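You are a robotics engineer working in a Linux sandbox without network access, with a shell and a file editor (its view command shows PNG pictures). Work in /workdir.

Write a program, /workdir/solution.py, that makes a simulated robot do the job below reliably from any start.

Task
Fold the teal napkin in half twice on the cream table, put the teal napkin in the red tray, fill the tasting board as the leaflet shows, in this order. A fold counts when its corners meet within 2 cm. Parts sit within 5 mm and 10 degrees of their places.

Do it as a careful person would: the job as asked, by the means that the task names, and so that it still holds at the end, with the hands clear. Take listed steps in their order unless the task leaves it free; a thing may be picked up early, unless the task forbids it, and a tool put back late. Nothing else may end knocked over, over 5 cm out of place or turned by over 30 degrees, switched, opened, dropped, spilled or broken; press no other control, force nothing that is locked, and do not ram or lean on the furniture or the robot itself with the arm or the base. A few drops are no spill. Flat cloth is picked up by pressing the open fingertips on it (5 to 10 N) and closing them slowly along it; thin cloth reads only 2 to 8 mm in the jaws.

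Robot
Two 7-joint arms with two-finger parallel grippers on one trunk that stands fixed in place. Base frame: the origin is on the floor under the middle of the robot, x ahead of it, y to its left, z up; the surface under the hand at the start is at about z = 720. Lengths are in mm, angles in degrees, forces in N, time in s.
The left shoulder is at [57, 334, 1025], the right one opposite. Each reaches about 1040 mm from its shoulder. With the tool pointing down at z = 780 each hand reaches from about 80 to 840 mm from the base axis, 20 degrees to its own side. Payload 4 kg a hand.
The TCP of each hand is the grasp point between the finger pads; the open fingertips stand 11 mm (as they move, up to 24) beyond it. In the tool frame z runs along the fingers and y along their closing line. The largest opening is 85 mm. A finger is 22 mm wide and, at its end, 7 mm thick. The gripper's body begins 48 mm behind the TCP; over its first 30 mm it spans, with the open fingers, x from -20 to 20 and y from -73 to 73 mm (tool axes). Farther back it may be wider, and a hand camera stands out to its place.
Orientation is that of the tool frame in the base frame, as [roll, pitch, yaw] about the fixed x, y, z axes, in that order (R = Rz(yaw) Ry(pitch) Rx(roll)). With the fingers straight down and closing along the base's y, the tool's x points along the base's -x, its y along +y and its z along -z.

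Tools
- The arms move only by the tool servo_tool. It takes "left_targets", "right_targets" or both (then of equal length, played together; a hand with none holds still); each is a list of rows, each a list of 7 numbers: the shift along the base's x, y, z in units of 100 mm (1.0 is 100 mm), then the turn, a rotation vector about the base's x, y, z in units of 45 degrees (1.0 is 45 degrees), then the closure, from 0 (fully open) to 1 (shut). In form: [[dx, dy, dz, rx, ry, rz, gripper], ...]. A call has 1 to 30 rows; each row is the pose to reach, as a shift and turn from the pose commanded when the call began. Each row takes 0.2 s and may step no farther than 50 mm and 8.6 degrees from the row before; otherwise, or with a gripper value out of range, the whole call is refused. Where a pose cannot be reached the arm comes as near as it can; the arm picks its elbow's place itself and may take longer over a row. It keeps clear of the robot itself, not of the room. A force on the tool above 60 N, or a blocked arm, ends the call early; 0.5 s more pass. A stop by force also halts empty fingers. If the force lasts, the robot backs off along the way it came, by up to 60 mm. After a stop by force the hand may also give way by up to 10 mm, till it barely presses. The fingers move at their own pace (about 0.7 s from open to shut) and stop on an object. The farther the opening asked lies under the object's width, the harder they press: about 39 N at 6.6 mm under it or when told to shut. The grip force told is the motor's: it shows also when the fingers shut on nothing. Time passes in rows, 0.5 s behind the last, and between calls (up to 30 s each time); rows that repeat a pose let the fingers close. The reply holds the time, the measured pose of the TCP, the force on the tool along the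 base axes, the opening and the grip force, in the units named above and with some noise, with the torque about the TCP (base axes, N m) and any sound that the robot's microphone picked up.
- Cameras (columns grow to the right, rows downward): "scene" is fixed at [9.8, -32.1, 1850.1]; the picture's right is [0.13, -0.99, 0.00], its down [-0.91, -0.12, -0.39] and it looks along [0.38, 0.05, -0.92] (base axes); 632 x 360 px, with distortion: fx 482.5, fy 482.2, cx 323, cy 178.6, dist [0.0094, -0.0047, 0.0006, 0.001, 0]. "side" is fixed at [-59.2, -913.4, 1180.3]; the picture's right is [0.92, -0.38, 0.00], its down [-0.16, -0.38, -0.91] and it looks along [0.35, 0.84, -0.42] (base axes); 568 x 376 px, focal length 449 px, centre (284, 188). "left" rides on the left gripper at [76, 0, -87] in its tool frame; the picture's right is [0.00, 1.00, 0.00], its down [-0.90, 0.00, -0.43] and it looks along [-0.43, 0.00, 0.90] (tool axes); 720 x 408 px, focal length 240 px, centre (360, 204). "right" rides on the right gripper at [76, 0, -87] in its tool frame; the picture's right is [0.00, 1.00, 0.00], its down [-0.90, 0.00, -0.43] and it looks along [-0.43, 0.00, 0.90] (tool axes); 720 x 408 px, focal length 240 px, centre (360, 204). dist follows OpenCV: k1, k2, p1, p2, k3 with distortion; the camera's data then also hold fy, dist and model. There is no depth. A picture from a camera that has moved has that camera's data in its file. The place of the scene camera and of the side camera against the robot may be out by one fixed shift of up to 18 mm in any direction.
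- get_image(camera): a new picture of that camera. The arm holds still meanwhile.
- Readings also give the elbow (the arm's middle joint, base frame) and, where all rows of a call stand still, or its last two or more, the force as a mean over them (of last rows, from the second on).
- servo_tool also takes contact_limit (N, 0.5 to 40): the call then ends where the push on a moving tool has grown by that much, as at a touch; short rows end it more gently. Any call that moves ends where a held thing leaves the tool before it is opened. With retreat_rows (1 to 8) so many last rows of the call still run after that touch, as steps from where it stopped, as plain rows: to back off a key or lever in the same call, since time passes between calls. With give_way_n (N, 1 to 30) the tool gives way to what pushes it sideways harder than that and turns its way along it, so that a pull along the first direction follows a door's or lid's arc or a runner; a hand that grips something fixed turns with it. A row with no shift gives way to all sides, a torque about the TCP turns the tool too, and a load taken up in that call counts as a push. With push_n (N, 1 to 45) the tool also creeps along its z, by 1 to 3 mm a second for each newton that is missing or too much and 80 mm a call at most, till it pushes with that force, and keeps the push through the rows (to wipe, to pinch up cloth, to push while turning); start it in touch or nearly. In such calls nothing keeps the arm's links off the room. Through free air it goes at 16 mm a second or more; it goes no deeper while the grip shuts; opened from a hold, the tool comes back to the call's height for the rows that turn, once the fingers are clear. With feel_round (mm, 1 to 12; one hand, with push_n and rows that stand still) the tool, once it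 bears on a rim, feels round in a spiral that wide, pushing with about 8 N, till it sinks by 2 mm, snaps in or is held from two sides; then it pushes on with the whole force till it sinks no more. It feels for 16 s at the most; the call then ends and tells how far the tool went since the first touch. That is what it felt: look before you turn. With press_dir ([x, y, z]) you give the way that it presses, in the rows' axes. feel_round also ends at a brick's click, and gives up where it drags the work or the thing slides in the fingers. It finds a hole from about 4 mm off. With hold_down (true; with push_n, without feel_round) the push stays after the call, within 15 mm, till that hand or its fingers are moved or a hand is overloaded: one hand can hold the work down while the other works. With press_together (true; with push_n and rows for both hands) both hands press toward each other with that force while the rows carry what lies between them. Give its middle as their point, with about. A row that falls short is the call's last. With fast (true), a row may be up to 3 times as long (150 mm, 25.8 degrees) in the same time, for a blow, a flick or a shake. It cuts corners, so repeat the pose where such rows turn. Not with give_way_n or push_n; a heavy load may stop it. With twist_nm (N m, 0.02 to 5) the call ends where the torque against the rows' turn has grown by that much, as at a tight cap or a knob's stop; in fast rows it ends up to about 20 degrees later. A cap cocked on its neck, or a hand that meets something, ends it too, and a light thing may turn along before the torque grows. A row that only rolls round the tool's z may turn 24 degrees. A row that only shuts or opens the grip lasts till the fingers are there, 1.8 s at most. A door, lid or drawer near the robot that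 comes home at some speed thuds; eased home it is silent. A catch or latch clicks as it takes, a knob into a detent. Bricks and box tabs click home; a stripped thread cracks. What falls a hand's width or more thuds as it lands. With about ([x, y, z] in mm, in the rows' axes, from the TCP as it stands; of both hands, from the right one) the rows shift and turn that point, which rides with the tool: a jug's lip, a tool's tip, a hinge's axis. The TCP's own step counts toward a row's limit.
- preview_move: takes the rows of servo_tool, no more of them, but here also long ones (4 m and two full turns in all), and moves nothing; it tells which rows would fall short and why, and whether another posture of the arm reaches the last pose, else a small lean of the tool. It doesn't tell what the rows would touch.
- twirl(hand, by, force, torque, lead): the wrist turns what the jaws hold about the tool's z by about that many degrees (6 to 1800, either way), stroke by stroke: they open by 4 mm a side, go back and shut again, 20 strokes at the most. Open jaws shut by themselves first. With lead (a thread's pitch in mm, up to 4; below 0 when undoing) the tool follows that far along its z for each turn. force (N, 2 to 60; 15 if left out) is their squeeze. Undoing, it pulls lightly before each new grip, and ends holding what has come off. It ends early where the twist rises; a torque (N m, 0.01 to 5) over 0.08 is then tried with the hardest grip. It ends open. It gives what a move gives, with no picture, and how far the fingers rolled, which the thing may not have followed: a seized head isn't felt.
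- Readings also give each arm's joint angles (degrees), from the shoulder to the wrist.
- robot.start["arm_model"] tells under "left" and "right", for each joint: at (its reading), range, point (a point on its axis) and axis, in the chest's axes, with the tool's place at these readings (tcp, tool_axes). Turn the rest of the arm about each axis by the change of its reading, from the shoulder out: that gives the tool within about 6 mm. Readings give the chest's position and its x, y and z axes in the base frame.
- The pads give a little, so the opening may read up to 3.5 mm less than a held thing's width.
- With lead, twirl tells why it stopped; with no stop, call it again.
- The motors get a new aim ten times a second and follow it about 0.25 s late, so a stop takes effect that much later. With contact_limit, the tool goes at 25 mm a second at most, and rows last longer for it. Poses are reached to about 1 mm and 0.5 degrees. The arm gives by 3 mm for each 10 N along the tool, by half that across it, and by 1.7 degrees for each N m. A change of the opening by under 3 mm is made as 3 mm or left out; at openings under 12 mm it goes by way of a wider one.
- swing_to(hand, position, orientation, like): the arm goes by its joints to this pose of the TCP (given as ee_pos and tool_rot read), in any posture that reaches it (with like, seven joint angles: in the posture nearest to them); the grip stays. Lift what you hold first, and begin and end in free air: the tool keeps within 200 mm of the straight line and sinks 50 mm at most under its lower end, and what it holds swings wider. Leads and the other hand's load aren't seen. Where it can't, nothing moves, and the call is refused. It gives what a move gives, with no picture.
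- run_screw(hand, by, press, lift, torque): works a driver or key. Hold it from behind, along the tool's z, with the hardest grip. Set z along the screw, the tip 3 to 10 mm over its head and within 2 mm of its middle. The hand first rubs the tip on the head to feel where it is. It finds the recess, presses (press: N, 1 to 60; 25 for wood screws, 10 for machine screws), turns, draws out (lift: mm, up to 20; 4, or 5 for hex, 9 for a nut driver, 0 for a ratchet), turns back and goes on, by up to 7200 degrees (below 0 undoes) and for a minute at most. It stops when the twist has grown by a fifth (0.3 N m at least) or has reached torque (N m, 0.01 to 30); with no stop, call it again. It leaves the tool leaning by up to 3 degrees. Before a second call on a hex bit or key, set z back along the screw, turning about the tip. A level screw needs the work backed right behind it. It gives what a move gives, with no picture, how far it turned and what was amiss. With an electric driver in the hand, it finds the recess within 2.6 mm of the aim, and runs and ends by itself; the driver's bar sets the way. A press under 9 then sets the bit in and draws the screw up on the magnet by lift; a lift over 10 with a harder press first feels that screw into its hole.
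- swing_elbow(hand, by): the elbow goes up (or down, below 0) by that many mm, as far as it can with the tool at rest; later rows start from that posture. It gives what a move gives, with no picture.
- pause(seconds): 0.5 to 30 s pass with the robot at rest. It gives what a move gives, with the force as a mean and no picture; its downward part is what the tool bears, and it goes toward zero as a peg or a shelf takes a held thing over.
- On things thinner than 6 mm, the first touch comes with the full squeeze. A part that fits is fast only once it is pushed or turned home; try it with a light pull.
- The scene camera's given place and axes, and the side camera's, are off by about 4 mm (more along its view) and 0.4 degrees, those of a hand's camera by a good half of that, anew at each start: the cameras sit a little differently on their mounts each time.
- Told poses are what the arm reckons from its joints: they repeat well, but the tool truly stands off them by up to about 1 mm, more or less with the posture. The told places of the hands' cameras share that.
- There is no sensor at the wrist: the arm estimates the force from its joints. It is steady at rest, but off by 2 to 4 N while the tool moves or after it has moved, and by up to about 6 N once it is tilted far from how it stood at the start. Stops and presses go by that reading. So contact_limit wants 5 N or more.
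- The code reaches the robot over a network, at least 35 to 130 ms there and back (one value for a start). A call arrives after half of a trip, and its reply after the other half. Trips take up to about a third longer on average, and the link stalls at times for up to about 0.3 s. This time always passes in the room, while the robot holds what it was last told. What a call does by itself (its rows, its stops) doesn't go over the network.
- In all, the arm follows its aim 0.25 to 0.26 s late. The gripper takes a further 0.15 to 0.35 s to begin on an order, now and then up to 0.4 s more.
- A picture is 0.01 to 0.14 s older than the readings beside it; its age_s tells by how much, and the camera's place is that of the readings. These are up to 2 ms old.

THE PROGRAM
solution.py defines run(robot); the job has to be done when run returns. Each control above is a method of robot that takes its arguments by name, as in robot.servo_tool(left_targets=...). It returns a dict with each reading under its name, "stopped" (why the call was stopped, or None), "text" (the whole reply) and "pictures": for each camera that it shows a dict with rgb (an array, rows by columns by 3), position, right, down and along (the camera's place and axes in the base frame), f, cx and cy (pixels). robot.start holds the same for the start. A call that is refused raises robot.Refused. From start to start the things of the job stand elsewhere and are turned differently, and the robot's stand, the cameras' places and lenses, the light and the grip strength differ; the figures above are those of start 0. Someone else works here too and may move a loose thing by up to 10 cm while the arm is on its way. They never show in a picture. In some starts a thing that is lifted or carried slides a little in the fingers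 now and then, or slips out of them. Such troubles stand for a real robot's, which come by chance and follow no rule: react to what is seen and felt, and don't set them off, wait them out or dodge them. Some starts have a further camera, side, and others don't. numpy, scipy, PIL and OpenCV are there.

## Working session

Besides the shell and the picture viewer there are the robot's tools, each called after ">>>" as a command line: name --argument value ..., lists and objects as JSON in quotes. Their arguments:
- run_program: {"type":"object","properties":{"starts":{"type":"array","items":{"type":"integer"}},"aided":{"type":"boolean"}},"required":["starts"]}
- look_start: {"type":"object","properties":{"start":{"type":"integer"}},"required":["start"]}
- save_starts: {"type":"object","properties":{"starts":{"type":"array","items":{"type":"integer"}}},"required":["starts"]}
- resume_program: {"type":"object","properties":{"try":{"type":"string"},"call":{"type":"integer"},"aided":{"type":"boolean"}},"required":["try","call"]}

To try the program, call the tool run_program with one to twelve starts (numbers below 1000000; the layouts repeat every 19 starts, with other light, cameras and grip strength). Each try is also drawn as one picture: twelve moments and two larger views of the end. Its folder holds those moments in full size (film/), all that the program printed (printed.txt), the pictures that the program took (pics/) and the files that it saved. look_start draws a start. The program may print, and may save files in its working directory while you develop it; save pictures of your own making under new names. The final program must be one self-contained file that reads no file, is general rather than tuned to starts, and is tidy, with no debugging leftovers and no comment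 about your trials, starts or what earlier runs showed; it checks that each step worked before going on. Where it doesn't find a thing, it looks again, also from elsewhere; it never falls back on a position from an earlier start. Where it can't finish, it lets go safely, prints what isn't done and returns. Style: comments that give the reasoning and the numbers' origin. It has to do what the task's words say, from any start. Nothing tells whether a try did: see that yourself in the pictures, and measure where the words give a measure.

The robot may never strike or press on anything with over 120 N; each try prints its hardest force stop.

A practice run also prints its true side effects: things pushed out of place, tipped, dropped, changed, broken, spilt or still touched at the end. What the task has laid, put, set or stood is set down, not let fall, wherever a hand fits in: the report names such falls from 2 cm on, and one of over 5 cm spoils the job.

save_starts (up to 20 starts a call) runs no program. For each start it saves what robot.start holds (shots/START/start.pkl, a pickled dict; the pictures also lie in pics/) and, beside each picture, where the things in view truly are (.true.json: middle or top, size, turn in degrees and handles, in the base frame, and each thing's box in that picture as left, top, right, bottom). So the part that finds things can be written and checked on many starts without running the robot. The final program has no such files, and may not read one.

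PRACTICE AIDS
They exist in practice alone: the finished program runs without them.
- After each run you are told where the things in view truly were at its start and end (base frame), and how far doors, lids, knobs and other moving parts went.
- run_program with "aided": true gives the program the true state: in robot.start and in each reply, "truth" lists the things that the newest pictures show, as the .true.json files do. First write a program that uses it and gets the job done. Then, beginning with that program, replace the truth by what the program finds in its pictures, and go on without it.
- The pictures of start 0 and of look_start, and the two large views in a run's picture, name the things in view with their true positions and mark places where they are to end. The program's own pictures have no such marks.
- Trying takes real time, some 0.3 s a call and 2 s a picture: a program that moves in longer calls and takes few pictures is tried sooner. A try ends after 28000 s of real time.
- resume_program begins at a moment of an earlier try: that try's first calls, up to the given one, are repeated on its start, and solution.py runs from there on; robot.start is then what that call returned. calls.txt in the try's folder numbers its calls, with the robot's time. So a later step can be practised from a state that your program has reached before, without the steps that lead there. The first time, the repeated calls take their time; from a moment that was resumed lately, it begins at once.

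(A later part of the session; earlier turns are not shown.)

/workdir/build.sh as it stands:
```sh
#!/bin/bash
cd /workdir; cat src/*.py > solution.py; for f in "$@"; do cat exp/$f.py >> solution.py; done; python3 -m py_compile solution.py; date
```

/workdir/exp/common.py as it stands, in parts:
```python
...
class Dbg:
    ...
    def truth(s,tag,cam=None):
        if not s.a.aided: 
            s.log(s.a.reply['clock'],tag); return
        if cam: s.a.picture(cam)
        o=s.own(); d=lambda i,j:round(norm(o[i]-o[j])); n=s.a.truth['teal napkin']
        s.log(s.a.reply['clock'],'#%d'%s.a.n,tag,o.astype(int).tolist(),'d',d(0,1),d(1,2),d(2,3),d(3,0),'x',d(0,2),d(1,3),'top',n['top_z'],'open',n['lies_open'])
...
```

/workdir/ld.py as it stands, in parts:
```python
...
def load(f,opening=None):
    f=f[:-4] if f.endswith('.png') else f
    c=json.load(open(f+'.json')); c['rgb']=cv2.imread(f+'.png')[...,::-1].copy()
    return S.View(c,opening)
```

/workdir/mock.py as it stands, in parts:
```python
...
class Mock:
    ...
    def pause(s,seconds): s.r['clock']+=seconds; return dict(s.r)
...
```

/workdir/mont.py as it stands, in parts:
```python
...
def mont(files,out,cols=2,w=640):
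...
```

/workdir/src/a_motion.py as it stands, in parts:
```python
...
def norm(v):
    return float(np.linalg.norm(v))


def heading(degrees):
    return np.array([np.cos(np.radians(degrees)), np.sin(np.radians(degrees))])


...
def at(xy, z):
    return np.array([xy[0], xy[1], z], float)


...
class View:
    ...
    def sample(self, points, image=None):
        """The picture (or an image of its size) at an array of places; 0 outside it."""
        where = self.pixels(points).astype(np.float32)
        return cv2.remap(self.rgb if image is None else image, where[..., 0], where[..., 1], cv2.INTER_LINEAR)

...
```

```bash
cd /workdir && ls runs | tail -30; ls runs/024* | head -30; cat ld.py mont.py crop.py tr.py mock.py
```

```text
024_start6
024_start7
024_start8
025_start5
026_start5
027_start0
027_start12
027_start16
027_start21
027_start24
027_start26
027_start29
027_start3
027_start33
027_start37
027_start6
027_start8
028_start0
029_start0
029_start13
029_start17
029_start19
029_start20
029_start22
029_start25
029_start3
029_start30
029_start33
029_start6
029_start8
runs/024_start0:
calls.txt
film
film.png
log.txt
pics
printed.txt
solution.py

runs/024_start10:
calls.txt
film
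film.png
log.txt
pics
printed.txt
solution.py

runs/024_start12:
calls.txt
film
film.png
log.txt
pics
printed.txt
solution.py

runs/024_start14:
calls.txt
film
import json, cv2, numpy as np
import solution as S
def load(f,opening=None):
    f=f[:-4] if f.endswith('.png') else f
    c=json.load(open(f+'.json')); c['rgb']=cv2.imread(f+'.png')[...,::-1].copy()
    return S.View(c,opening)
import sys,cv2,numpy as np,glob
def mont(files,out,cols=2,w=640):
    ims=[]
    for f in files:
        im=cv2.imread(f) if isinstance(f,str) else f
        im=cv2.resize(im,(w,int(im.shape[0]*w/im.shape[1])),interpolation=cv2.INTER_AREA)
        if isinstance(f,str): cv2.putText(im,f.split('/')[-1][:-4],(4,14),0,0.45,(0,0,255),1)
        ims.append(im)
    h=max(i.shape[0] for i in ims)
    ims=[np.pad(i,((0,h-i.shape[0]),(0,0),(0,0))) for i in ims]
    while len(ims)%cols: ims.append(ims[0]*0)
    cv2.imwrite(out,np.vstack([np.hstack(ims[k:k+cols]) for k in range(0,len(ims),cols)]))
if __name__=='__main__':
    mont(sys.argv[3:],'/workdir/view/m.png',int(sys.argv[1]),int(sys.argv[2]))
import sys,cv2,mont
cols,w,x0,y0,x1,y1=map(int,sys.argv[1:7]); ims=[]
for f in sys.argv[7:]:
    im=cv2.imread(f)[y0:y1,x0:x1]; im=cv2.resize(im,(w,int(w*(y1-y0)/(x1-x0))),interpolation=cv2.INTER_CUBIC)
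    cv2.putText(im,f.split('/')[-3].split('start')[-1]+':'+f.split('/')[-1][:-4],(4,14),0,0.45,(0,0,255),1); ims.append(im)
mont.mont(ims,'/workdir/view/m.png',cols,w)
import json,glob
def truth(i):
    d={}
    for f in sorted(glob.glob(f'/workdir/shots/{i}/pics/*.true.json')):
        for t in json.load(open(f))['things']:
            k=(t['name'],tuple(t.get('centre',t.get('top'))))
            d[k]=t
    return list(d.values())
"""Kinematic stand-in for the robot: catches exceptions, refused rows, unreachable poses and hand collisions."""
import sys,pickle,inspect,os,numpy as np,cv2
from scipy.spatial.transform import Rotation as R
import solution as S, tr
class Refused(Exception): pass
class Mock:
    Refused=Refused
    def __init__(s,k):
        s.start=pickle.load(open(f'/workdir/shots/{k}/start.pkl','rb')); s.start['truth']=tr.truth(k); s.r={k:v for k,v in s.start.items() if k!='pictures'}
        s.r['text']=''; s.r['stopped']=None; s.poly=None; s.warn=set(); s.render=None
    def rot(s,h): return R.from_euler('xyz',s.r[h+'_tool_rot'],degrees=True)
    def put(s,h,p,q): s.r[h+'_ee_pos']=list(p); s.r[h+'_tool_rot']=list(q.as_euler('xyz',degrees=True))
    def swing_to(s,hand,position,orientation,like=None):
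        s.put(hand,position,R.from_euler('xyz',orientation,degrees=True)); s.r[hand+'_joint angles']=like; return dict(s.r)
    def pause(s,seconds): s.r['clock']+=seconds; return dict(s.r)
    def where(s): return '<'.join(f.function for f in inspect.stack()[2:8] if f.function not in('call','play','move','go','carry','run','<module>','servo_tool'))
    def servo_tool(s,left_targets=None,right_targets=None,**o):
        T={h:t for h,t in(('left',left_targets),('right',right_targets)) if t}; base={h:(np.array(s.r[h+'_ee_pos']),s.rot(h)) for h in T}
        assert len({len(t) for t in T.values()})==1
        n=len(next(iter(T.values()))); assert 1<=n<=30
        for i in range(n):
            for h,t in T.items():
                p=base[h][0]+100*np.array(t[i][:3]); q=R.from_rotvec(45*np.array(t[i][3:6]),degrees=True)*base[h][1]
                k=3 if o.get('fast') else 1
                if np.linalg.norm(p-s.r[h+'_ee_pos'])>50*k or np.degrees((q*s.rot(h).inv()).magnitude())>8.6*k: raise Refused(f'row {i} too long {h} {p} {s.r[h+"_ee_pos"]}')
                s.put(h,p,q); s.r[h+'_grip_width']=max(85*(1-t[i][6]),2); s.r[h+'_finger_force']=30*(t[i][6]>.95)
                d=np.linalg.norm(p-310*q.as_matrix()[:,2]-S.Arms.SHOULDER[h])
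                if not 265<d<728: s.note(f'REACH {h} {d:.0f}')
            a=S.dbg.a
            if a is not None:
                P={}
                for h in S.HANDS:
                    old=a.reply; a.reply=s.r; P[h]=a.pose(h); P[h].opening=s.r[h+'_grip_width']; a.reply=old
                g=S.hands_gap(P['left'],P['right'])
                if g<12: s.note(f'HANDS {g:.0f}')
                if getattr(s,'room',None):
                    for h in T:
                        g=s.room.hand_gap(P[h])
                        if g<2: s.note(f'ROOM {h} {g:.0f}')
        if a is not None:
            for h in T:
                e=a.yaw[h]-a.middle_yaw(h,np.array(s.r[h+'_ee_pos']))
                if abs(e)>163: s.note(f'YAW {h} {e:.0f}')
        s.r['clock']=round(s.r['clock']+0.2*n+0.6,1); return dict(s.r)
    def note(s,t):
        w=s.where(); k=(t.rsplit(' ',1)[0],w)
        if k not in s.warn: s.warn.add(k); print('   ',t,w)
    def get_image(s,camera):
        if camera not in S.HANDS: return {'pictures':{camera:s.start['pictures']['scene']}}
        A=s.rot(camera).as_matrix(); pic=dict(position=s.r[camera+'_ee_pos']+A@[76,0,-87],right=A@[0,1,0],down=A@[-.902,0,-.431],along=A@[-.431,0,.902],f=240,cx=360,cy=204,rgb=np.zeros((408,720,3),np.uint8)+np.uint8([200,190,160]))
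        poly=s.render([f.function for f in inspect.stack()]) if s.render else None
        if poly is not None:
            v=S.View(pic); pts=np.concatenate([np.linspace(a,b,40) for a,b in zip(poly,np.roll(poly,-1,0))])
            cv2.fillPoly(pic['rgb'],[np.clip(v.pixels(np.c_[pts,np.full(len(pts),721)]),-3000,3000).astype(np.int32)],(30,125,125))
        return {'pictures':{camera:pic}}
```

```bash
cd /workdir && cat > solution.py <<'E'
import time
def run(robot):
    print(time.strftime('%M:%S'))
    for i in range(3): robot.pause(seconds=2)
    print(time.strftime('%M:%S'))
E
```

```text
(no output)
```

>>> run_program --starts '[0]' --aided true

```text
start 0: the program ran to its end; ended at 8 s after 3 calls; force stops 0; side effects: none; picture: runs/030_start0/film.png
truly, at the start (base frame, mm): teal napkin middle [493.0, -136.0, 740.0], its own corners [[496.0, -26.0, 721.0], [550.0, -143.0, 739.0], [552.0, -195.0, 721.0], [437.0, -163.0, 721.0]], 21% lying open; cream table top [505.0, -100.0, 720.0], turned -90.0 degrees; red tray top [384.0, -403.0, 724.0], turned -84.0 degrees; vanilla taster middle [428.0, 224.0, 750.0], turned 161.0 degrees; wafer roll middle [557.0, 356.0, 762.0], turned -95.0 degrees; gelato spoon middle [547.0, 237.0, 771.0], turned -95.0 degrees; strawberry taster middle [460.0, 82.0, 750.0], turned -44.0 degrees; wafer roll middle [554.0, 317.0, 762.0], turned -95.0 degrees; gelato spoon middle [543.0, 197.0, 771.0], turned -95.0 degrees; chocolate taster middle [466.0, 393.0, 750.0], turned 99.0 degrees; wafer roll middle [550.0, 277.0, 762.0], turned -95.0 degrees; gelato spoon middle [540.0, 157.0, 771.0], turned -95.0 degrees; table number middle [536.0, 117.0, 771.0], turned -95.0 degrees; garnish rack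 middle [547.0, 237.0, 734.0], turned -95.0 degrees; tasting leaflet middle [699.0, 310.0, 853.0], turned -90.0 degrees; tasting board middle [330.0, 225.0, 730.0], turned -90.0 degrees
truly, at the end (base frame, mm): teal napkin middle [493.0, -136.0, 740.0], its own corners [[496.0, -26.0, 721.0], [550.0, -143.0, 739.0], [552.0, -195.0, 721.0], [437.0, -163.0, 721.0]], 21% lying open; cream table top [505.0, -100.0, 720.0], turned -90.0 degrees; red tray top [384.0, -403.0, 724.0], turned -84.0 degrees; vanilla taster middle [428.0, 224.0, 750.0], turned 161.0 degrees; wafer roll middle [557.0, 356.0, 762.0], turned -95.0 degrees; gelato spoon middle [547.0, 237.0, 771.0], turned -95.0 degrees; strawberry taster middle [460.0, 82.0, 750.0], turned -44.0 degrees; wafer roll middle [554.0, 317.0, 762.0], turned -95.0 degrees; gelato spoon middle [543.0, 197.0, 771.0], turned -95.0 degrees; chocolate taster middle [466.0, 393.0, 750.0], turned 99.0 degrees; wafer roll middle [550.0, 277.0, 762.0], turned -95.0 degrees; gelato spoon middle [540.0, 157.0, 771.0], turned -95.0 degrees; table number middle [536.0, 117.0, 771.0], turned -95.0 degrees; garnish rack middle [547.0, 237.0, 734.0], turned -95.0 degrees; tasting leaflet middle [699.0, 310.0, 853.0], turned -90.0 degrees; tasting board middle [330.0, 225.0, 730.0], turned -90.0 degrees
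33:52
33:56
```

>>> run_program --starts '[1]' --aided true

```text
start 1: the program ran to its end; ended at 8 s after 3 calls; force stops 0; side effects: none; picture: runs/031_start1/film.png
truly, at the start (base frame, mm): teal napkin middle [507.0, -193.0, 739.0], its own corners [[541.0, -91.0, 721.0], [561.0, -199.0, 721.0], [555.0, -270.0, 724.0], [454.0, -186.0, 720.0]], 20% lying open; cream table top [655.0, -150.0, 720.0], turned -90.0 degrees; red tray top [736.0, -493.0, 724.0], turned -129.0 degrees; vanilla taster middle [578.0, 171.0, 750.0], turned 170.0 degrees; wafer roll middle [680.0, 295.0, 762.0], turned -90.0 degrees; gelato spoon middle [680.0, 175.0, 771.0], turned -90.0 degrees; strawberry taster middle [688.0, -39.0, 750.0], turned -178.0 degrees; wafer roll middle [680.0, 255.0, 762.0], turned -90.0 degrees; gelato spoon middle [680.0, 135.0, 771.0], turned -90.0 degrees; chocolate taster middle [565.0, -16.0, 750.0], turned -111.0 degrees; wafer roll middle [680.0, 215.0, 762.0], turned -90.0 degrees; gelato spoon middle [680.0, 95.0, 771.0], turned -90.0 degrees; table number middle [680.0, 55.0, 771.0], turned -90.0 degrees; tasting board middle [480.0, 175.0, 730.0], turned -90.0 degrees; garnish rack middle [680.0, 175.0, 734.0], turned -90.0 degrees; tasting leaflet middle [849.0, 208.0, 853.0], turned -89.0 degrees
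truly, at the end (base frame, mm): teal napkin middle [507.0, -193.0, 739.0], its own corners [[541.0, -91.0, 721.0], [561.0, -199.0, 721.0], [555.0, -270.0, 724.0], [454.0, -186.0, 720.0]], 20% lying open; cream table top [655.0, -150.0, 720.0], turned -90.0 degrees; red tray top [736.0, -493.0, 724.0], turned -129.0 degrees; vanilla taster middle [578.0, 171.0, 750.0], turned 170.0 degrees; wafer roll middle [680.0, 295.0, 762.0], turned -90.0 degrees; gelato spoon middle [680.0, 175.0, 771.0], turned -90.0 degrees; strawberry taster middle [688.0, -39.0, 750.0], turned -178.0 degrees; wafer roll middle [680.0, 255.0, 762.0], turned -90.0 degrees; gelato spoon middle [680.0, 135.0, 771.0], turned -90.0 degrees; chocolate taster middle [565.0, -16.0, 750.0], turned -111.0 degrees; wafer roll middle [680.0, 215.0, 762.0], turned -90.0 degrees; gelato spoon middle [680.0, 95.0, 771.0], turned -90.0 degrees; table number middle [680.0, 55.0, 771.0], turned -90.0 degrees; tasting board middle [480.0, 175.0, 730.0], turned -90.0 degrees; garnish rack middle [680.0, 175.0, 734.0], turned -90.0 degrees; tasting leaflet middle [849.0, 208.0, 853.0], turned -89.0 degrees
34:23
34:26
```

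```bash
cd /workdir; cat runs/03[01]*/printed.txt
```

```text
33:52
33:56
34:23
34:26
```

```bash
cd /workdir && ls -d runs/024*; ls runs/024_start0/pics | head -40; grep -c . runs/024_start0/log.txt; head -c 1500 runs/024_start0/log.txt; python3 mont.py 2 720 $(ls runs/024_start0/pics/*.png | head -4) $(ls runs/024_start10/pics/*.png | head -4)
```

```text
runs/024_start0
runs/024_start10
runs/024_start12
runs/024_start14
runs/024_start16
runs/024_start18
runs/024_start2
runs/024_start3
runs/024_start5
runs/024_start6
runs/024_start7
runs/024_start8
000_left.json
000_left.png
000_right.json
000_right.png
000_scene.json
000_scene.png
000_side.json
000_side.png
004_left.json
004_left.png
005_right.json
005_right.png
007_left.json
007_left.png
008_right.json
008_right.png
012_left.json
012_left.png
014_left.json
014_left.png
017_left.json
017_left.png
019_left.json
019_left.png
020_scene.json
020_scene.png
022_left.json
022_left.png
027_left.json
027_left.png
035_right.json
035_right.png
038_right.json
038_right.png
048_scene.json
048_scene.png
052_left.json
052_left.png
062_right.json
062_right.png
29
TRUTH 24.5 {'teal napkin': {'name': 'teal napkin', 'centre': [493.0, -136.0, 740.0], 'corners': [[473.0, -231.0, 721.0], [559.0, -69.0, 721.0], [496.0, -26.0, 721.0], [394.0, -155.0, 721.0]], 'top_z': 778.0, 'own_corners': [[496.0, -26.0, 721.0], [550.0, -143.0, 739.0], [552.0, -195.0, 721.0], [437.0, -163.0, 721.0]], 'lies_open': 0.21}, 'cream table': {'name': 'cream table', 'top': [505.0, -100.0, 720.0], 'size': [1290.0, 610.0], 'yaw': -90.0}, 'red tray': {'name': 'red tray', 'top': [384.0, -403.0, 724.0], 'size': [224.0, 224.0], 'yaw': -84.0}, 'vanilla taster': {'name': 'vanilla taster', 'centre': [428.0, 224.0, 750.0], 'size': [49.0, 49.0, 60.0], 'yaw': 161.0, 'tilt':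 0, 'foot_top_z': [720.0, 780.0]}, 'wafer roll': {'name': 'wafer roll', 'centre': [550.0, 277.0, 762.0], 'size': [10.0, 10.0, 70.0], 'yaw': -95.0, 'tilt': 0, 'foot_top_z': [727.0, 797.0]}, 'gelato spoon': {'name': 'gelato spoon', 'centre': [540.0, 157.0, 771.0], 'size': [18.0, 6.0, 88.0], 'yaw': -95.0, 'tilt': 0, 'foot_top_z': [727.0, 815.0]}, 'strawberry taster': {'name': 'strawberry taster', 'centre': [460.0, 82.0, 750.0], 'size': [49.0, 49.0, 60.0], 'yaw': -44.0, 'tilt': 0, 'foot_top_z': [720.0, 780.0]}, 'chocolate taster': {'name': 'chocolate taster', 'centre': [466.0, 393.0, 750.0], 'size': [49.0, 49.0, 60.0], 'yaw': 99.0, 'tilt': 0, 'foot_top_z': [720.0, 780.0]}, 'table number': {'name': 'table number', 'centre': [536.0, 117.0, 771.0], 'size': [28.0, 9.0, 88.0], 'yaw': -95.0, 'tilt': 0, 'foot_top_z': [7
```

View /workdir/view/m.png

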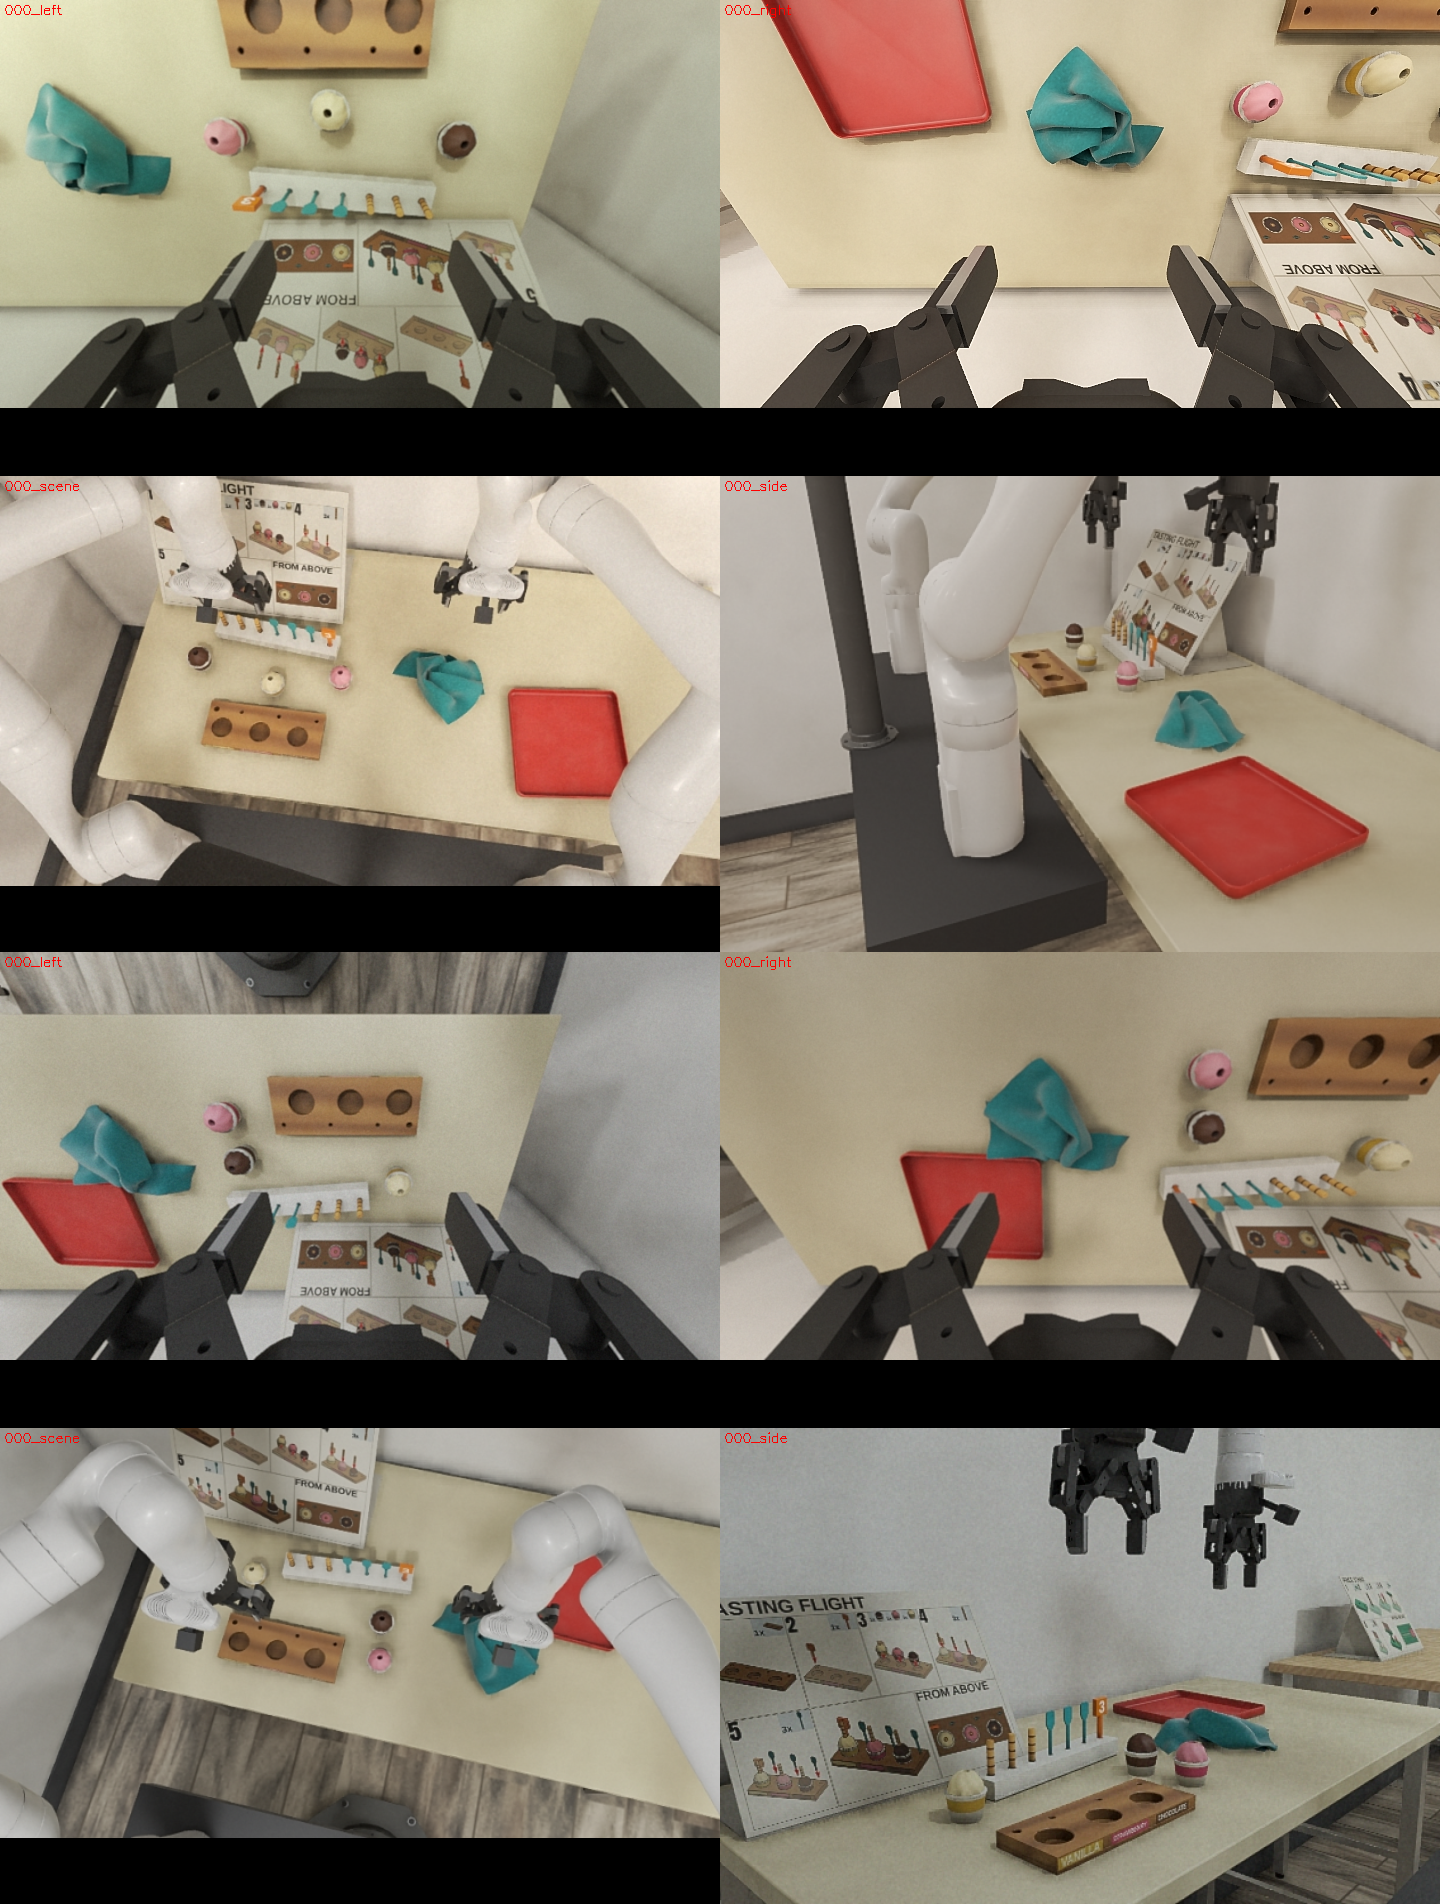

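```bash
cd /workdir && python3 mont.py 2 720 $(ls runs/024_start0/pics/*.png | sed -n 5,12p) ; cp view/m.png view/a.png; python3 crop.py 1 500 468 90 568 190 runs/024_start10/pics/000_side.png
```

```text
(no output)
```

View /workdir/view/a.png

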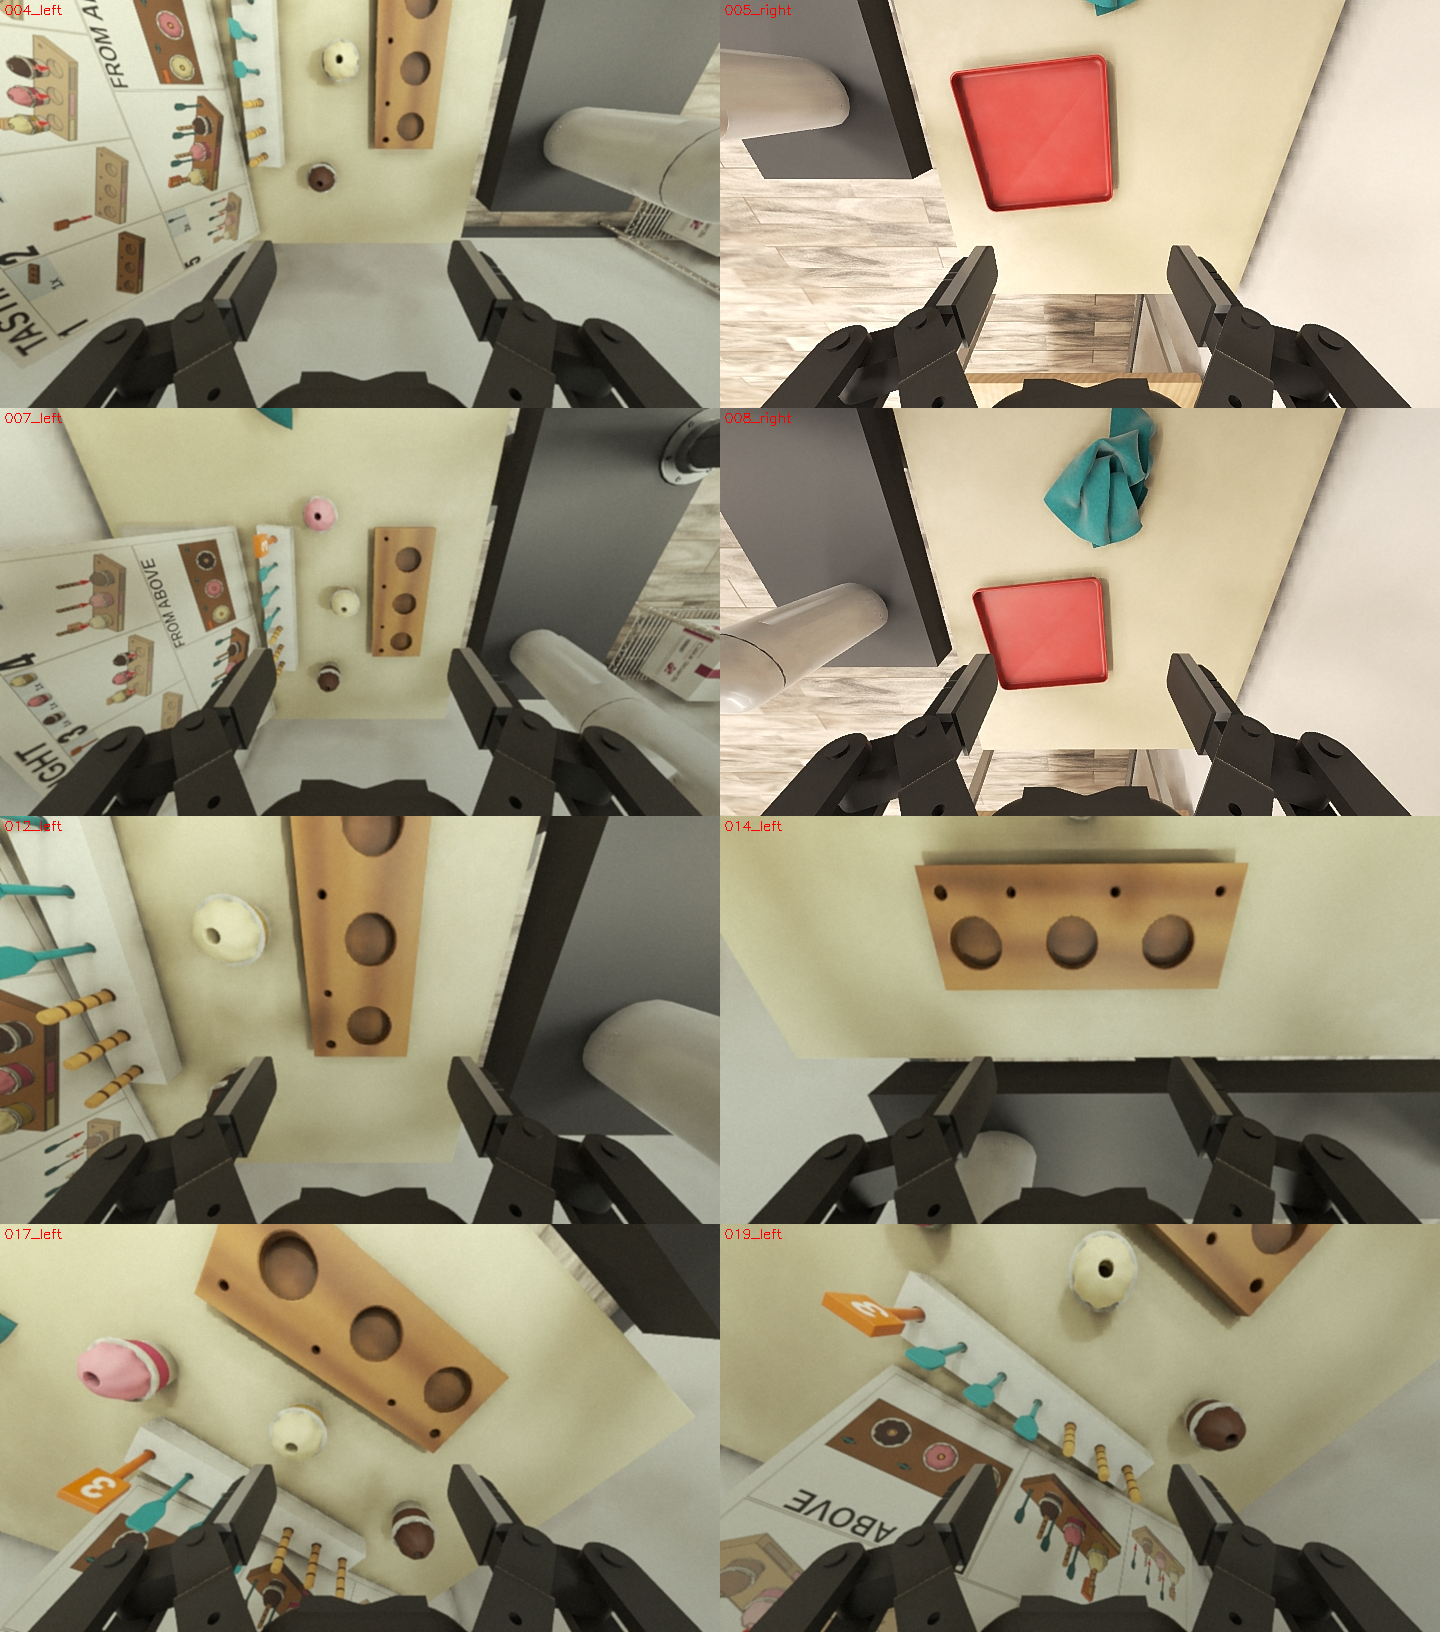

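View /workdir/view/m.png

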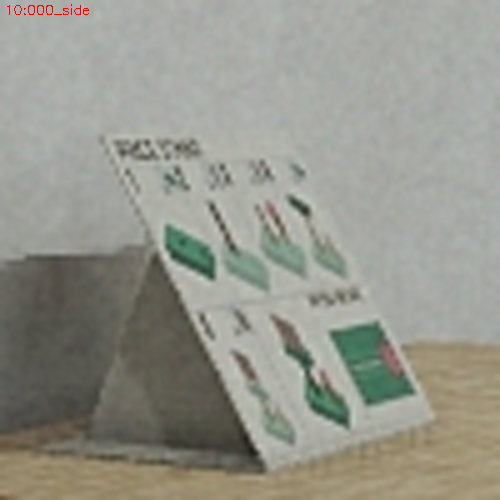

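```bash
cd /workdir && ./build.sh common e9 >/dev/null; cat > ds.py <<'E'
import glob,json,ast,numpy as np,ld,tr
RUNS=sorted(glob.glob('/workdir/runs/024_start*'),key=lambda r:int(r.split('start')[-1]))
def data(r):
    k=int(r.split('start')[-1]); fs=sorted(glob.glob(r+'/pics/*.png')); fs=[f for f in fs if '/000_' not in f and 'scene' not in f][:8]
    return k,[ld.load(f,85.) for f in fs],tr.truth(k%19)
def pos(t): return np.array(t.get('centre',t.get('top')))
def named(T,n): return sorted([t for t in T if t['name']==n],key=lambda t:pos(t)[1])
E
python3 - <<'E'
from ds import *; import solution as S
from collections import defaultdict
for k in range(19):
    T=tr.truth(k); b=pos(named(T,'tasting board')[0]) if named(T,'tasting board') else None
    tb=pos(named(T,'cream table')[0]); b=tb[:2]+[-175,325]
    g=lambda n:[( (pos(t)[:2]-b).astype(int).tolist(),int(t['yaw'])) for t in named(T,n)]
    n=pos(named(T,'table number')[0])
    print(k,b,'rack',g('garnish rack'),'leaf',g('tasting leaflet'),[g(f+' taster')[0][0] for f in S.FLAVOURS],'tray',g('red tray'),'reach',round(np.linalg.norm([n[0]-57,n[1]-334,810+310-1025])))
C=defaultdict(list)
for r in RUNS:
    k,V,T=data(r); tb=pos(named(T,'cream table')[0]); b=tb[:2]+[-175,325]
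    def add(name,P,vs):
        P=np.array(P,float).reshape(1,-1,3); o=[]
        for v in vs:
            ok=v.sample(P,v.clear)[0]>0.99; t=v.sample(P,v.tint)[0][ok]; o+=np.c_[t[:,0]-t[:,1],t[:,2]-t[:,1],t[:,1]].tolist()
        if o: C[name].append(np.percentile(o,[15,50,85],axis=0))
    L=[V[0],V[2]]+V[4:]
    add('wood',[(b[0]+x,b[1]+y,740) for x in(-40,20,42) for y in range(-100,101,10)],L)
    add('hole',[(b[0]+30,b[1]+y,740) for y in (108,54,-26,-106)],V[4:])
    add('well',[(b[0]-8,b[1]+y,740) for y in (88,8,-72)],V[4:])
    for f in S.FLAVOURS:
        c=pos(named(T,f+' taster')[0]); add(f,[S.at(c[:2]+13*S.heading(a),774) for a in range(0,360,30)],L); add(f+' hole',[S.at(c,779)],L)
    for t in named(T,'gelato spoon'): add('spoon',[S.at(pos(t),z) for z in (795,800,805,810)],L)
    for t in named(T,'wafer roll'): add('wafer',[S.at(pos(t),z) for z in range(760,795,3)],L)
    for t in named(T,'table number'): add('number',[S.at(pos(t),z) for z in (785,790,812)],L)
    t=named(T,'garnish rack')[0]; add('rack',[S.at(pos(t)[:2]+d*S.heading(t['yaw'])+[-16,0],749) for d in range(-120,121,20)],L)
    t=named(T,'red tray')[0]; add('tray',[S.at(pos(t)[:2]+[x,y],724) for x in(-60,0,60) for y in (-60,0,60)],[V[1],V[3]])
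    add('table',[(tb[0]-305+x,y,720) for x in (15,40) for y in range(-600,400,40)],V)
for n,v in C.items():
    v=np.array(v); print('%-16s'%n,'med',np.median(v[:,1],0).round(2),'range of med',v[:,1].min(0).round(2),v[:,1].max(0).round(2),'p15/85',np.median(v[:,0],0).round(2),np.median(v[:,2],0).round(2))
E
```

```text
0 [330. 225.] rack [([217, 12], -95)] leaf [([369, 85], -90)] [[98, -1], [130, -143], [136, 168]] tray [([54, -628], -84)] reach 534
1 [480. 175.] rack [([200, 0], -90)] leaf [([369, 33], -89)] [[98, -4], [208, -214], [85, -191]] tray [([256, -668], -129)] reach 689
2 [480. 275.] rack [] leaf [] [[99, -1], [114, -191], [99, 109]] tray [([197, -636], -80)] reach 665
3 [330. 225.] rack [([223, -19], -88)] leaf [([369, 69], -91)] [[109, -125], [252, -240], [77, 184]] tray [([110, -640], -104)] reach 566
4 [380. 325.] rack [([221, -85], -88)] leaf [([369, 85], -90)] [[103, 23], [92, -178], [189, 131]] tray [([54, -674], -116)] reach 596
5 [380. 275.] rack [([215, 7], -94)] leaf [([369, 85], -90)] [[115, 122], [43, -190], [127, -24]] tray [([41, -631], -77)] reach 565
6 [380. 325.] rack [([215, 43], -84)] leaf [([368, 84], -90)] [[96, 33], [263, -228], [149, -183]] tray [([242, -678], -94)] reach 566
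7 [380. 275.] rack [([203, 8], -92)] leaf [] [[173, -186], [104, -46], [99, 39]] tray [([173, -656], -125), ([173, -656], -125)] reach 557
8 [330. 225.] rack [([203, 23], -92)] leaf [([353, 65], -89)] [[73, 194], [170, -174], [95, -126]] tray [([151, -606], -81)] reach 524
9 [480. 325.] rack [([216, -42], -85)] leaf [] [[194, 154], [72, -243], [95, 95]] tray [([93, -660], -121), ([93, -660], -121)] reach 678
10 [480. 275.] rack [([189, -96], -85)] leaf [] [[138, 95], [14, -202], [93, -190]] tray [([261, -559], -93), ([261, -559], -93)] reach 687
11 [430. 275.] rack [([207, -59], -99)] leaf [([369, 85], -90)] [[112, 20], [76, -171], [147, 196]] tray [([171, -604], -79)] reach 616
12 [330. 325.] rack [([214, -29], -85)] leaf [([364, 98], -90)] [[95, 20], [112, -84], [103, 195]] tray [([204, -623], -87)] reach 529
13 [330. 225.] rack [([219, -41], -94)] leaf [([369, 85], -90)] [[111, 76], [110, -79], [123, -189]] tray [([116, -620], -54)] reach 563
14 [330. 225.] rack [([217, 7], -92)] leaf [([364, 77], -90)] [[142, 147], [137, -125], [111, 40]] tray [([135, -702], -106)] reach 544
15 [330. 225.] rack [([202, -55], -91)] leaf [([372, 72], -90)] [[101, 20], [51, -214], [198, 186]] tray [([252, -642], -107)] reach 560
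16 [430. 225.] rack [([210, -25], -92)] leaf [([363, 86], -92)] [[99, -45], [38, 199], [124, 65]] tray [([198, -617], -68)] reach 639
17 [480. 175.] rack [([218, 7], -86)] leaf [] [[113, 24], [121, -165], [124, 166]] tray [([147, -595], -102), ([147, -595], -102)] reach 711
18 [380. 275.] rack [([206, -18], -90)] leaf [] [[38, -194], [138, 171], [124, 91]] tray [([216, -625], -66), ([216, -625], -66)] reach 572Traceback (most recent call last):
  File "<stdin>", line 26, in <module>
IndexError: list index out of range
```

```bash
cd /workdir && cat > ds.py <<'E'
import glob,json,ast,numpy as np,ld,tr
RUNS=sorted(glob.glob('/workdir/runs/024_start*'),key=lambda r:int(r.split('start')[-1]))
def pos(t): return np.array(t.get('centre',t.get('top')))
def named(T,n): return sorted([t for t in T if t['name']==n],key=lambda t:pos(t)[1])
def full(k):
    T=tr.truth(k%19); n=named(T,'table number')[0]; tb=pos(named(T,'cream table')[0])
    if not named(T,'garnish rack'):
        a=np.radians(n['yaw']+180); T.append(dict(name='garnish rack',centre=[n['centre'][0]+120*np.cos(a),n['centre'][1]+120*np.sin(a),734],yaw=n['yaw']))
    if not named(T,'tasting board'): T.append(dict(name='tasting board',centre=[tb[0]-175,tb[1]+325,730],yaw=-90))
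    return T
def data(r):
    k=int(r.split('start')[-1]); fs=sorted(glob.glob(r+'/pics/*.png')); fs=[f for f in fs if '/000_' not in f and 'scene' not in f][:8]
    return k,[ld.load(f,85.) for f in fs],full(k)
E
python3 - <<'E'
from ds import *; import solution as S
from collections import defaultdict
C=defaultdict(list)
for r in RUNS:
    k,V,T=data(r); tb=pos(named(T,'cream table')[0]); b=tb[:2]+[-175,325]
    def add(name,P,vs):
        P=np.array(P,float).reshape(1,-1,3); o=[]
        for v in vs:
            ok=v.sample(P,v.clear)[0]>0.99; t=v.sample(P,v.tint)[0][ok]; o+=np.c_[t[:,0]-t[:,1],t[:,2]-t[:,1],t[:,1]].tolist()
        if o: C[name].append(np.percentile(o,[15,50,85],axis=0))
    L=[V[0],V[2]]+V[4:]
    add('wood',[(b[0]+x,b[1]+y,740) for x in(-40,20,42) for y in range(-100,101,10)],L)
    add('hole',[(b[0]+30,b[1]+y,740) for y in (108,54,-26,-106)],V[4:])
    add('well',[(b[0]-8,b[1]+y,740) for y in (88,8,-72)],V[4:])
    for f in S.FLAVOURS:
        c=pos(named(T,f+' taster')[0]); add(f,[S.at(c[:2]+13*S.heading(a),774) for a in range(0,360,30)],L); add(f+' hole',[S.at(c,779)],L)
    for t in named(T,'gelato spoon'): add('spoon',[S.at(pos(t),z) for z in (795,800,805,810)],L)
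    for t in named(T,'wafer roll'): add('wafer',[S.at(pos(t),z) for z in range(760,795,3)],L)
    for t in named(T,'table number'): add('number',[S.at(pos(t),z) for z in (785,790,812)],L)
    t=named(T,'garnish rack')[0]; add('rack',[S.at(pos(t)[:2]+d*S.heading(t['yaw'])+[-16,0],749) for d in range(-120,121,20)],L)
    t=named(T,'red tray')[0]; add('tray',[S.at(pos(t)[:2]+[x,y],724) for x in(-60,0,60) for y in (-60,0,60)],[V[1],V[3]])
    add('table',[(tb[0]-305+x,y,720) for x in (15,40) for y in range(-600,400,40)],V)
for n,v in C.items():
    v=np.array(v); print('%-16s'%n,'med',np.median(v[:,1],0).round(2),'range of med',v[:,1].min(0).round(2),v[:,1].max(0).round(2),'p15/85',np.median(v[:,0],0).round(2),np.median(v[:,2],0).round(2))
E
python3 - <<'E'
import sys; sys.path.insert(0,'/workdir')
from ds import *; import solution as S, cv2, mont
ims=[]
for r in RUNS[:12]:
    k,V,T=data(r); ims.append(V[2].rgb[...,::-1].copy())
mont.mont(ims,'/workdir/view/m.png',3,560)
E
```

```text
wood             med [ 0.21 -0.23 -0.27] range of med [ 0.17 -0.27 -0.35] [ 0.24 -0.21 -0.22] p15/85 [ 0.17 -0.28 -0.39] [ 0.25 -0.18 -0.19]
hole             med [ 0.33 -0.34 -1.38] range of med [ 0.3  -0.43 -2.23] [ 0.47 -0.23 -1.13] p15/85 [ 0.28 -0.5  -2.15] [ 0.43 -0.2  -0.89]
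well             med [ 0.23 -0.13 -0.62] range of med [ 0.22 -0.15 -0.7 ] [ 0.28 -0.11 -0.55] p15/85 [ 0.2  -0.19 -0.72] [ 0.25 -0.08 -0.53]
vanilla          med [-0.   -0.04  0.06] range of med [-0.01 -0.1  -0.02] [ 0.01 -0.02  0.12] p15/85 [-0.01 -0.09 -0.05] [0.02 0.   0.16]
vanilla hole     med [ 0.04 -0.14 -0.57] range of med [ 0.01 -0.24 -1.18] [ 0.13 -0.05 -0.13] p15/85 [ 0.02 -0.22 -1.12] [ 0.08 -0.12 -0.21]
strawberry       med [ 0.26  0.19 -0.19] range of med [ 0.2   0.15 -0.44] [ 0.39  0.2  -0.12] p15/85 [ 0.19  0.17 -0.41] [ 0.35  0.2  -0.06]
strawberry hole  med [ 0.42  0.21 -0.93] range of med [ 0.31  0.19 -1.94] [ 0.69  0.24 -0.42] p15/85 [ 0.39  0.21 -1.27] [ 0.48  0.22 -0.67]
chocolate        med [ 0.24 -0.05 -0.94] range of med [ 0.2  -0.06 -1.18] [ 0.26 -0.03 -0.82] p15/85 [ 0.14 -0.08 -1.15] [ 0.29  0.   -0.68]
chocolate hole   med [ 0.21 -0.01 -1.54] range of med [ 0.14 -0.07 -2.45] [ 0.31  0.04 -1.26] p15/85 [ 0.16 -0.05 -1.96] [ 0.29  0.02 -1.32]
spoon            med [-0.75  0.13 -0.15] range of med [-0.87  0.11 -0.3 ] [-0.58  0.15 -0.12] p15/85 [-0.83  0.12 -0.19] [-0.69  0.14 -0.13]
wafer            med [ 0.17 -0.37 -0.25] range of med [ 0.13 -0.41 -0.53] [ 0.23 -0.33 -0.14] p15/85 [ 0.14 -0.42 -0.49] [ 0.22 -0.31 -0.1 ]
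number           med [ 0.36 -0.51 -0.27] range of med [ 0.27 -0.77 -0.34] [ 0.41 -0.38 -0.16] p15/85 [ 0.1  -0.7  -0.36] [ 0.42 -0.02  0.03]
rack             med [-0.04  0.11  0.11] range of med [-0.04  0.08  0.06] [-0.02  0.12  0.13] p15/85 [-0.04  0.08 -0.01] [-0.03  0.12  0.15]
tray             med [ 0.93  0.07 -0.96] range of med [ 0.71  0.04 -1.07] [ 0.99  0.09 -0.67] p15/85 [ 0.89  0.05 -1.  ] [ 0.97  0.08 -0.91]
table            med [-0.01  0.04  0.1 ] range of med [-0.02  0.02  0.04] [-0.01  0.05  0.14] p15/85 [-0.02  0.01  0.03] [-0.    0.06  0.17]
```

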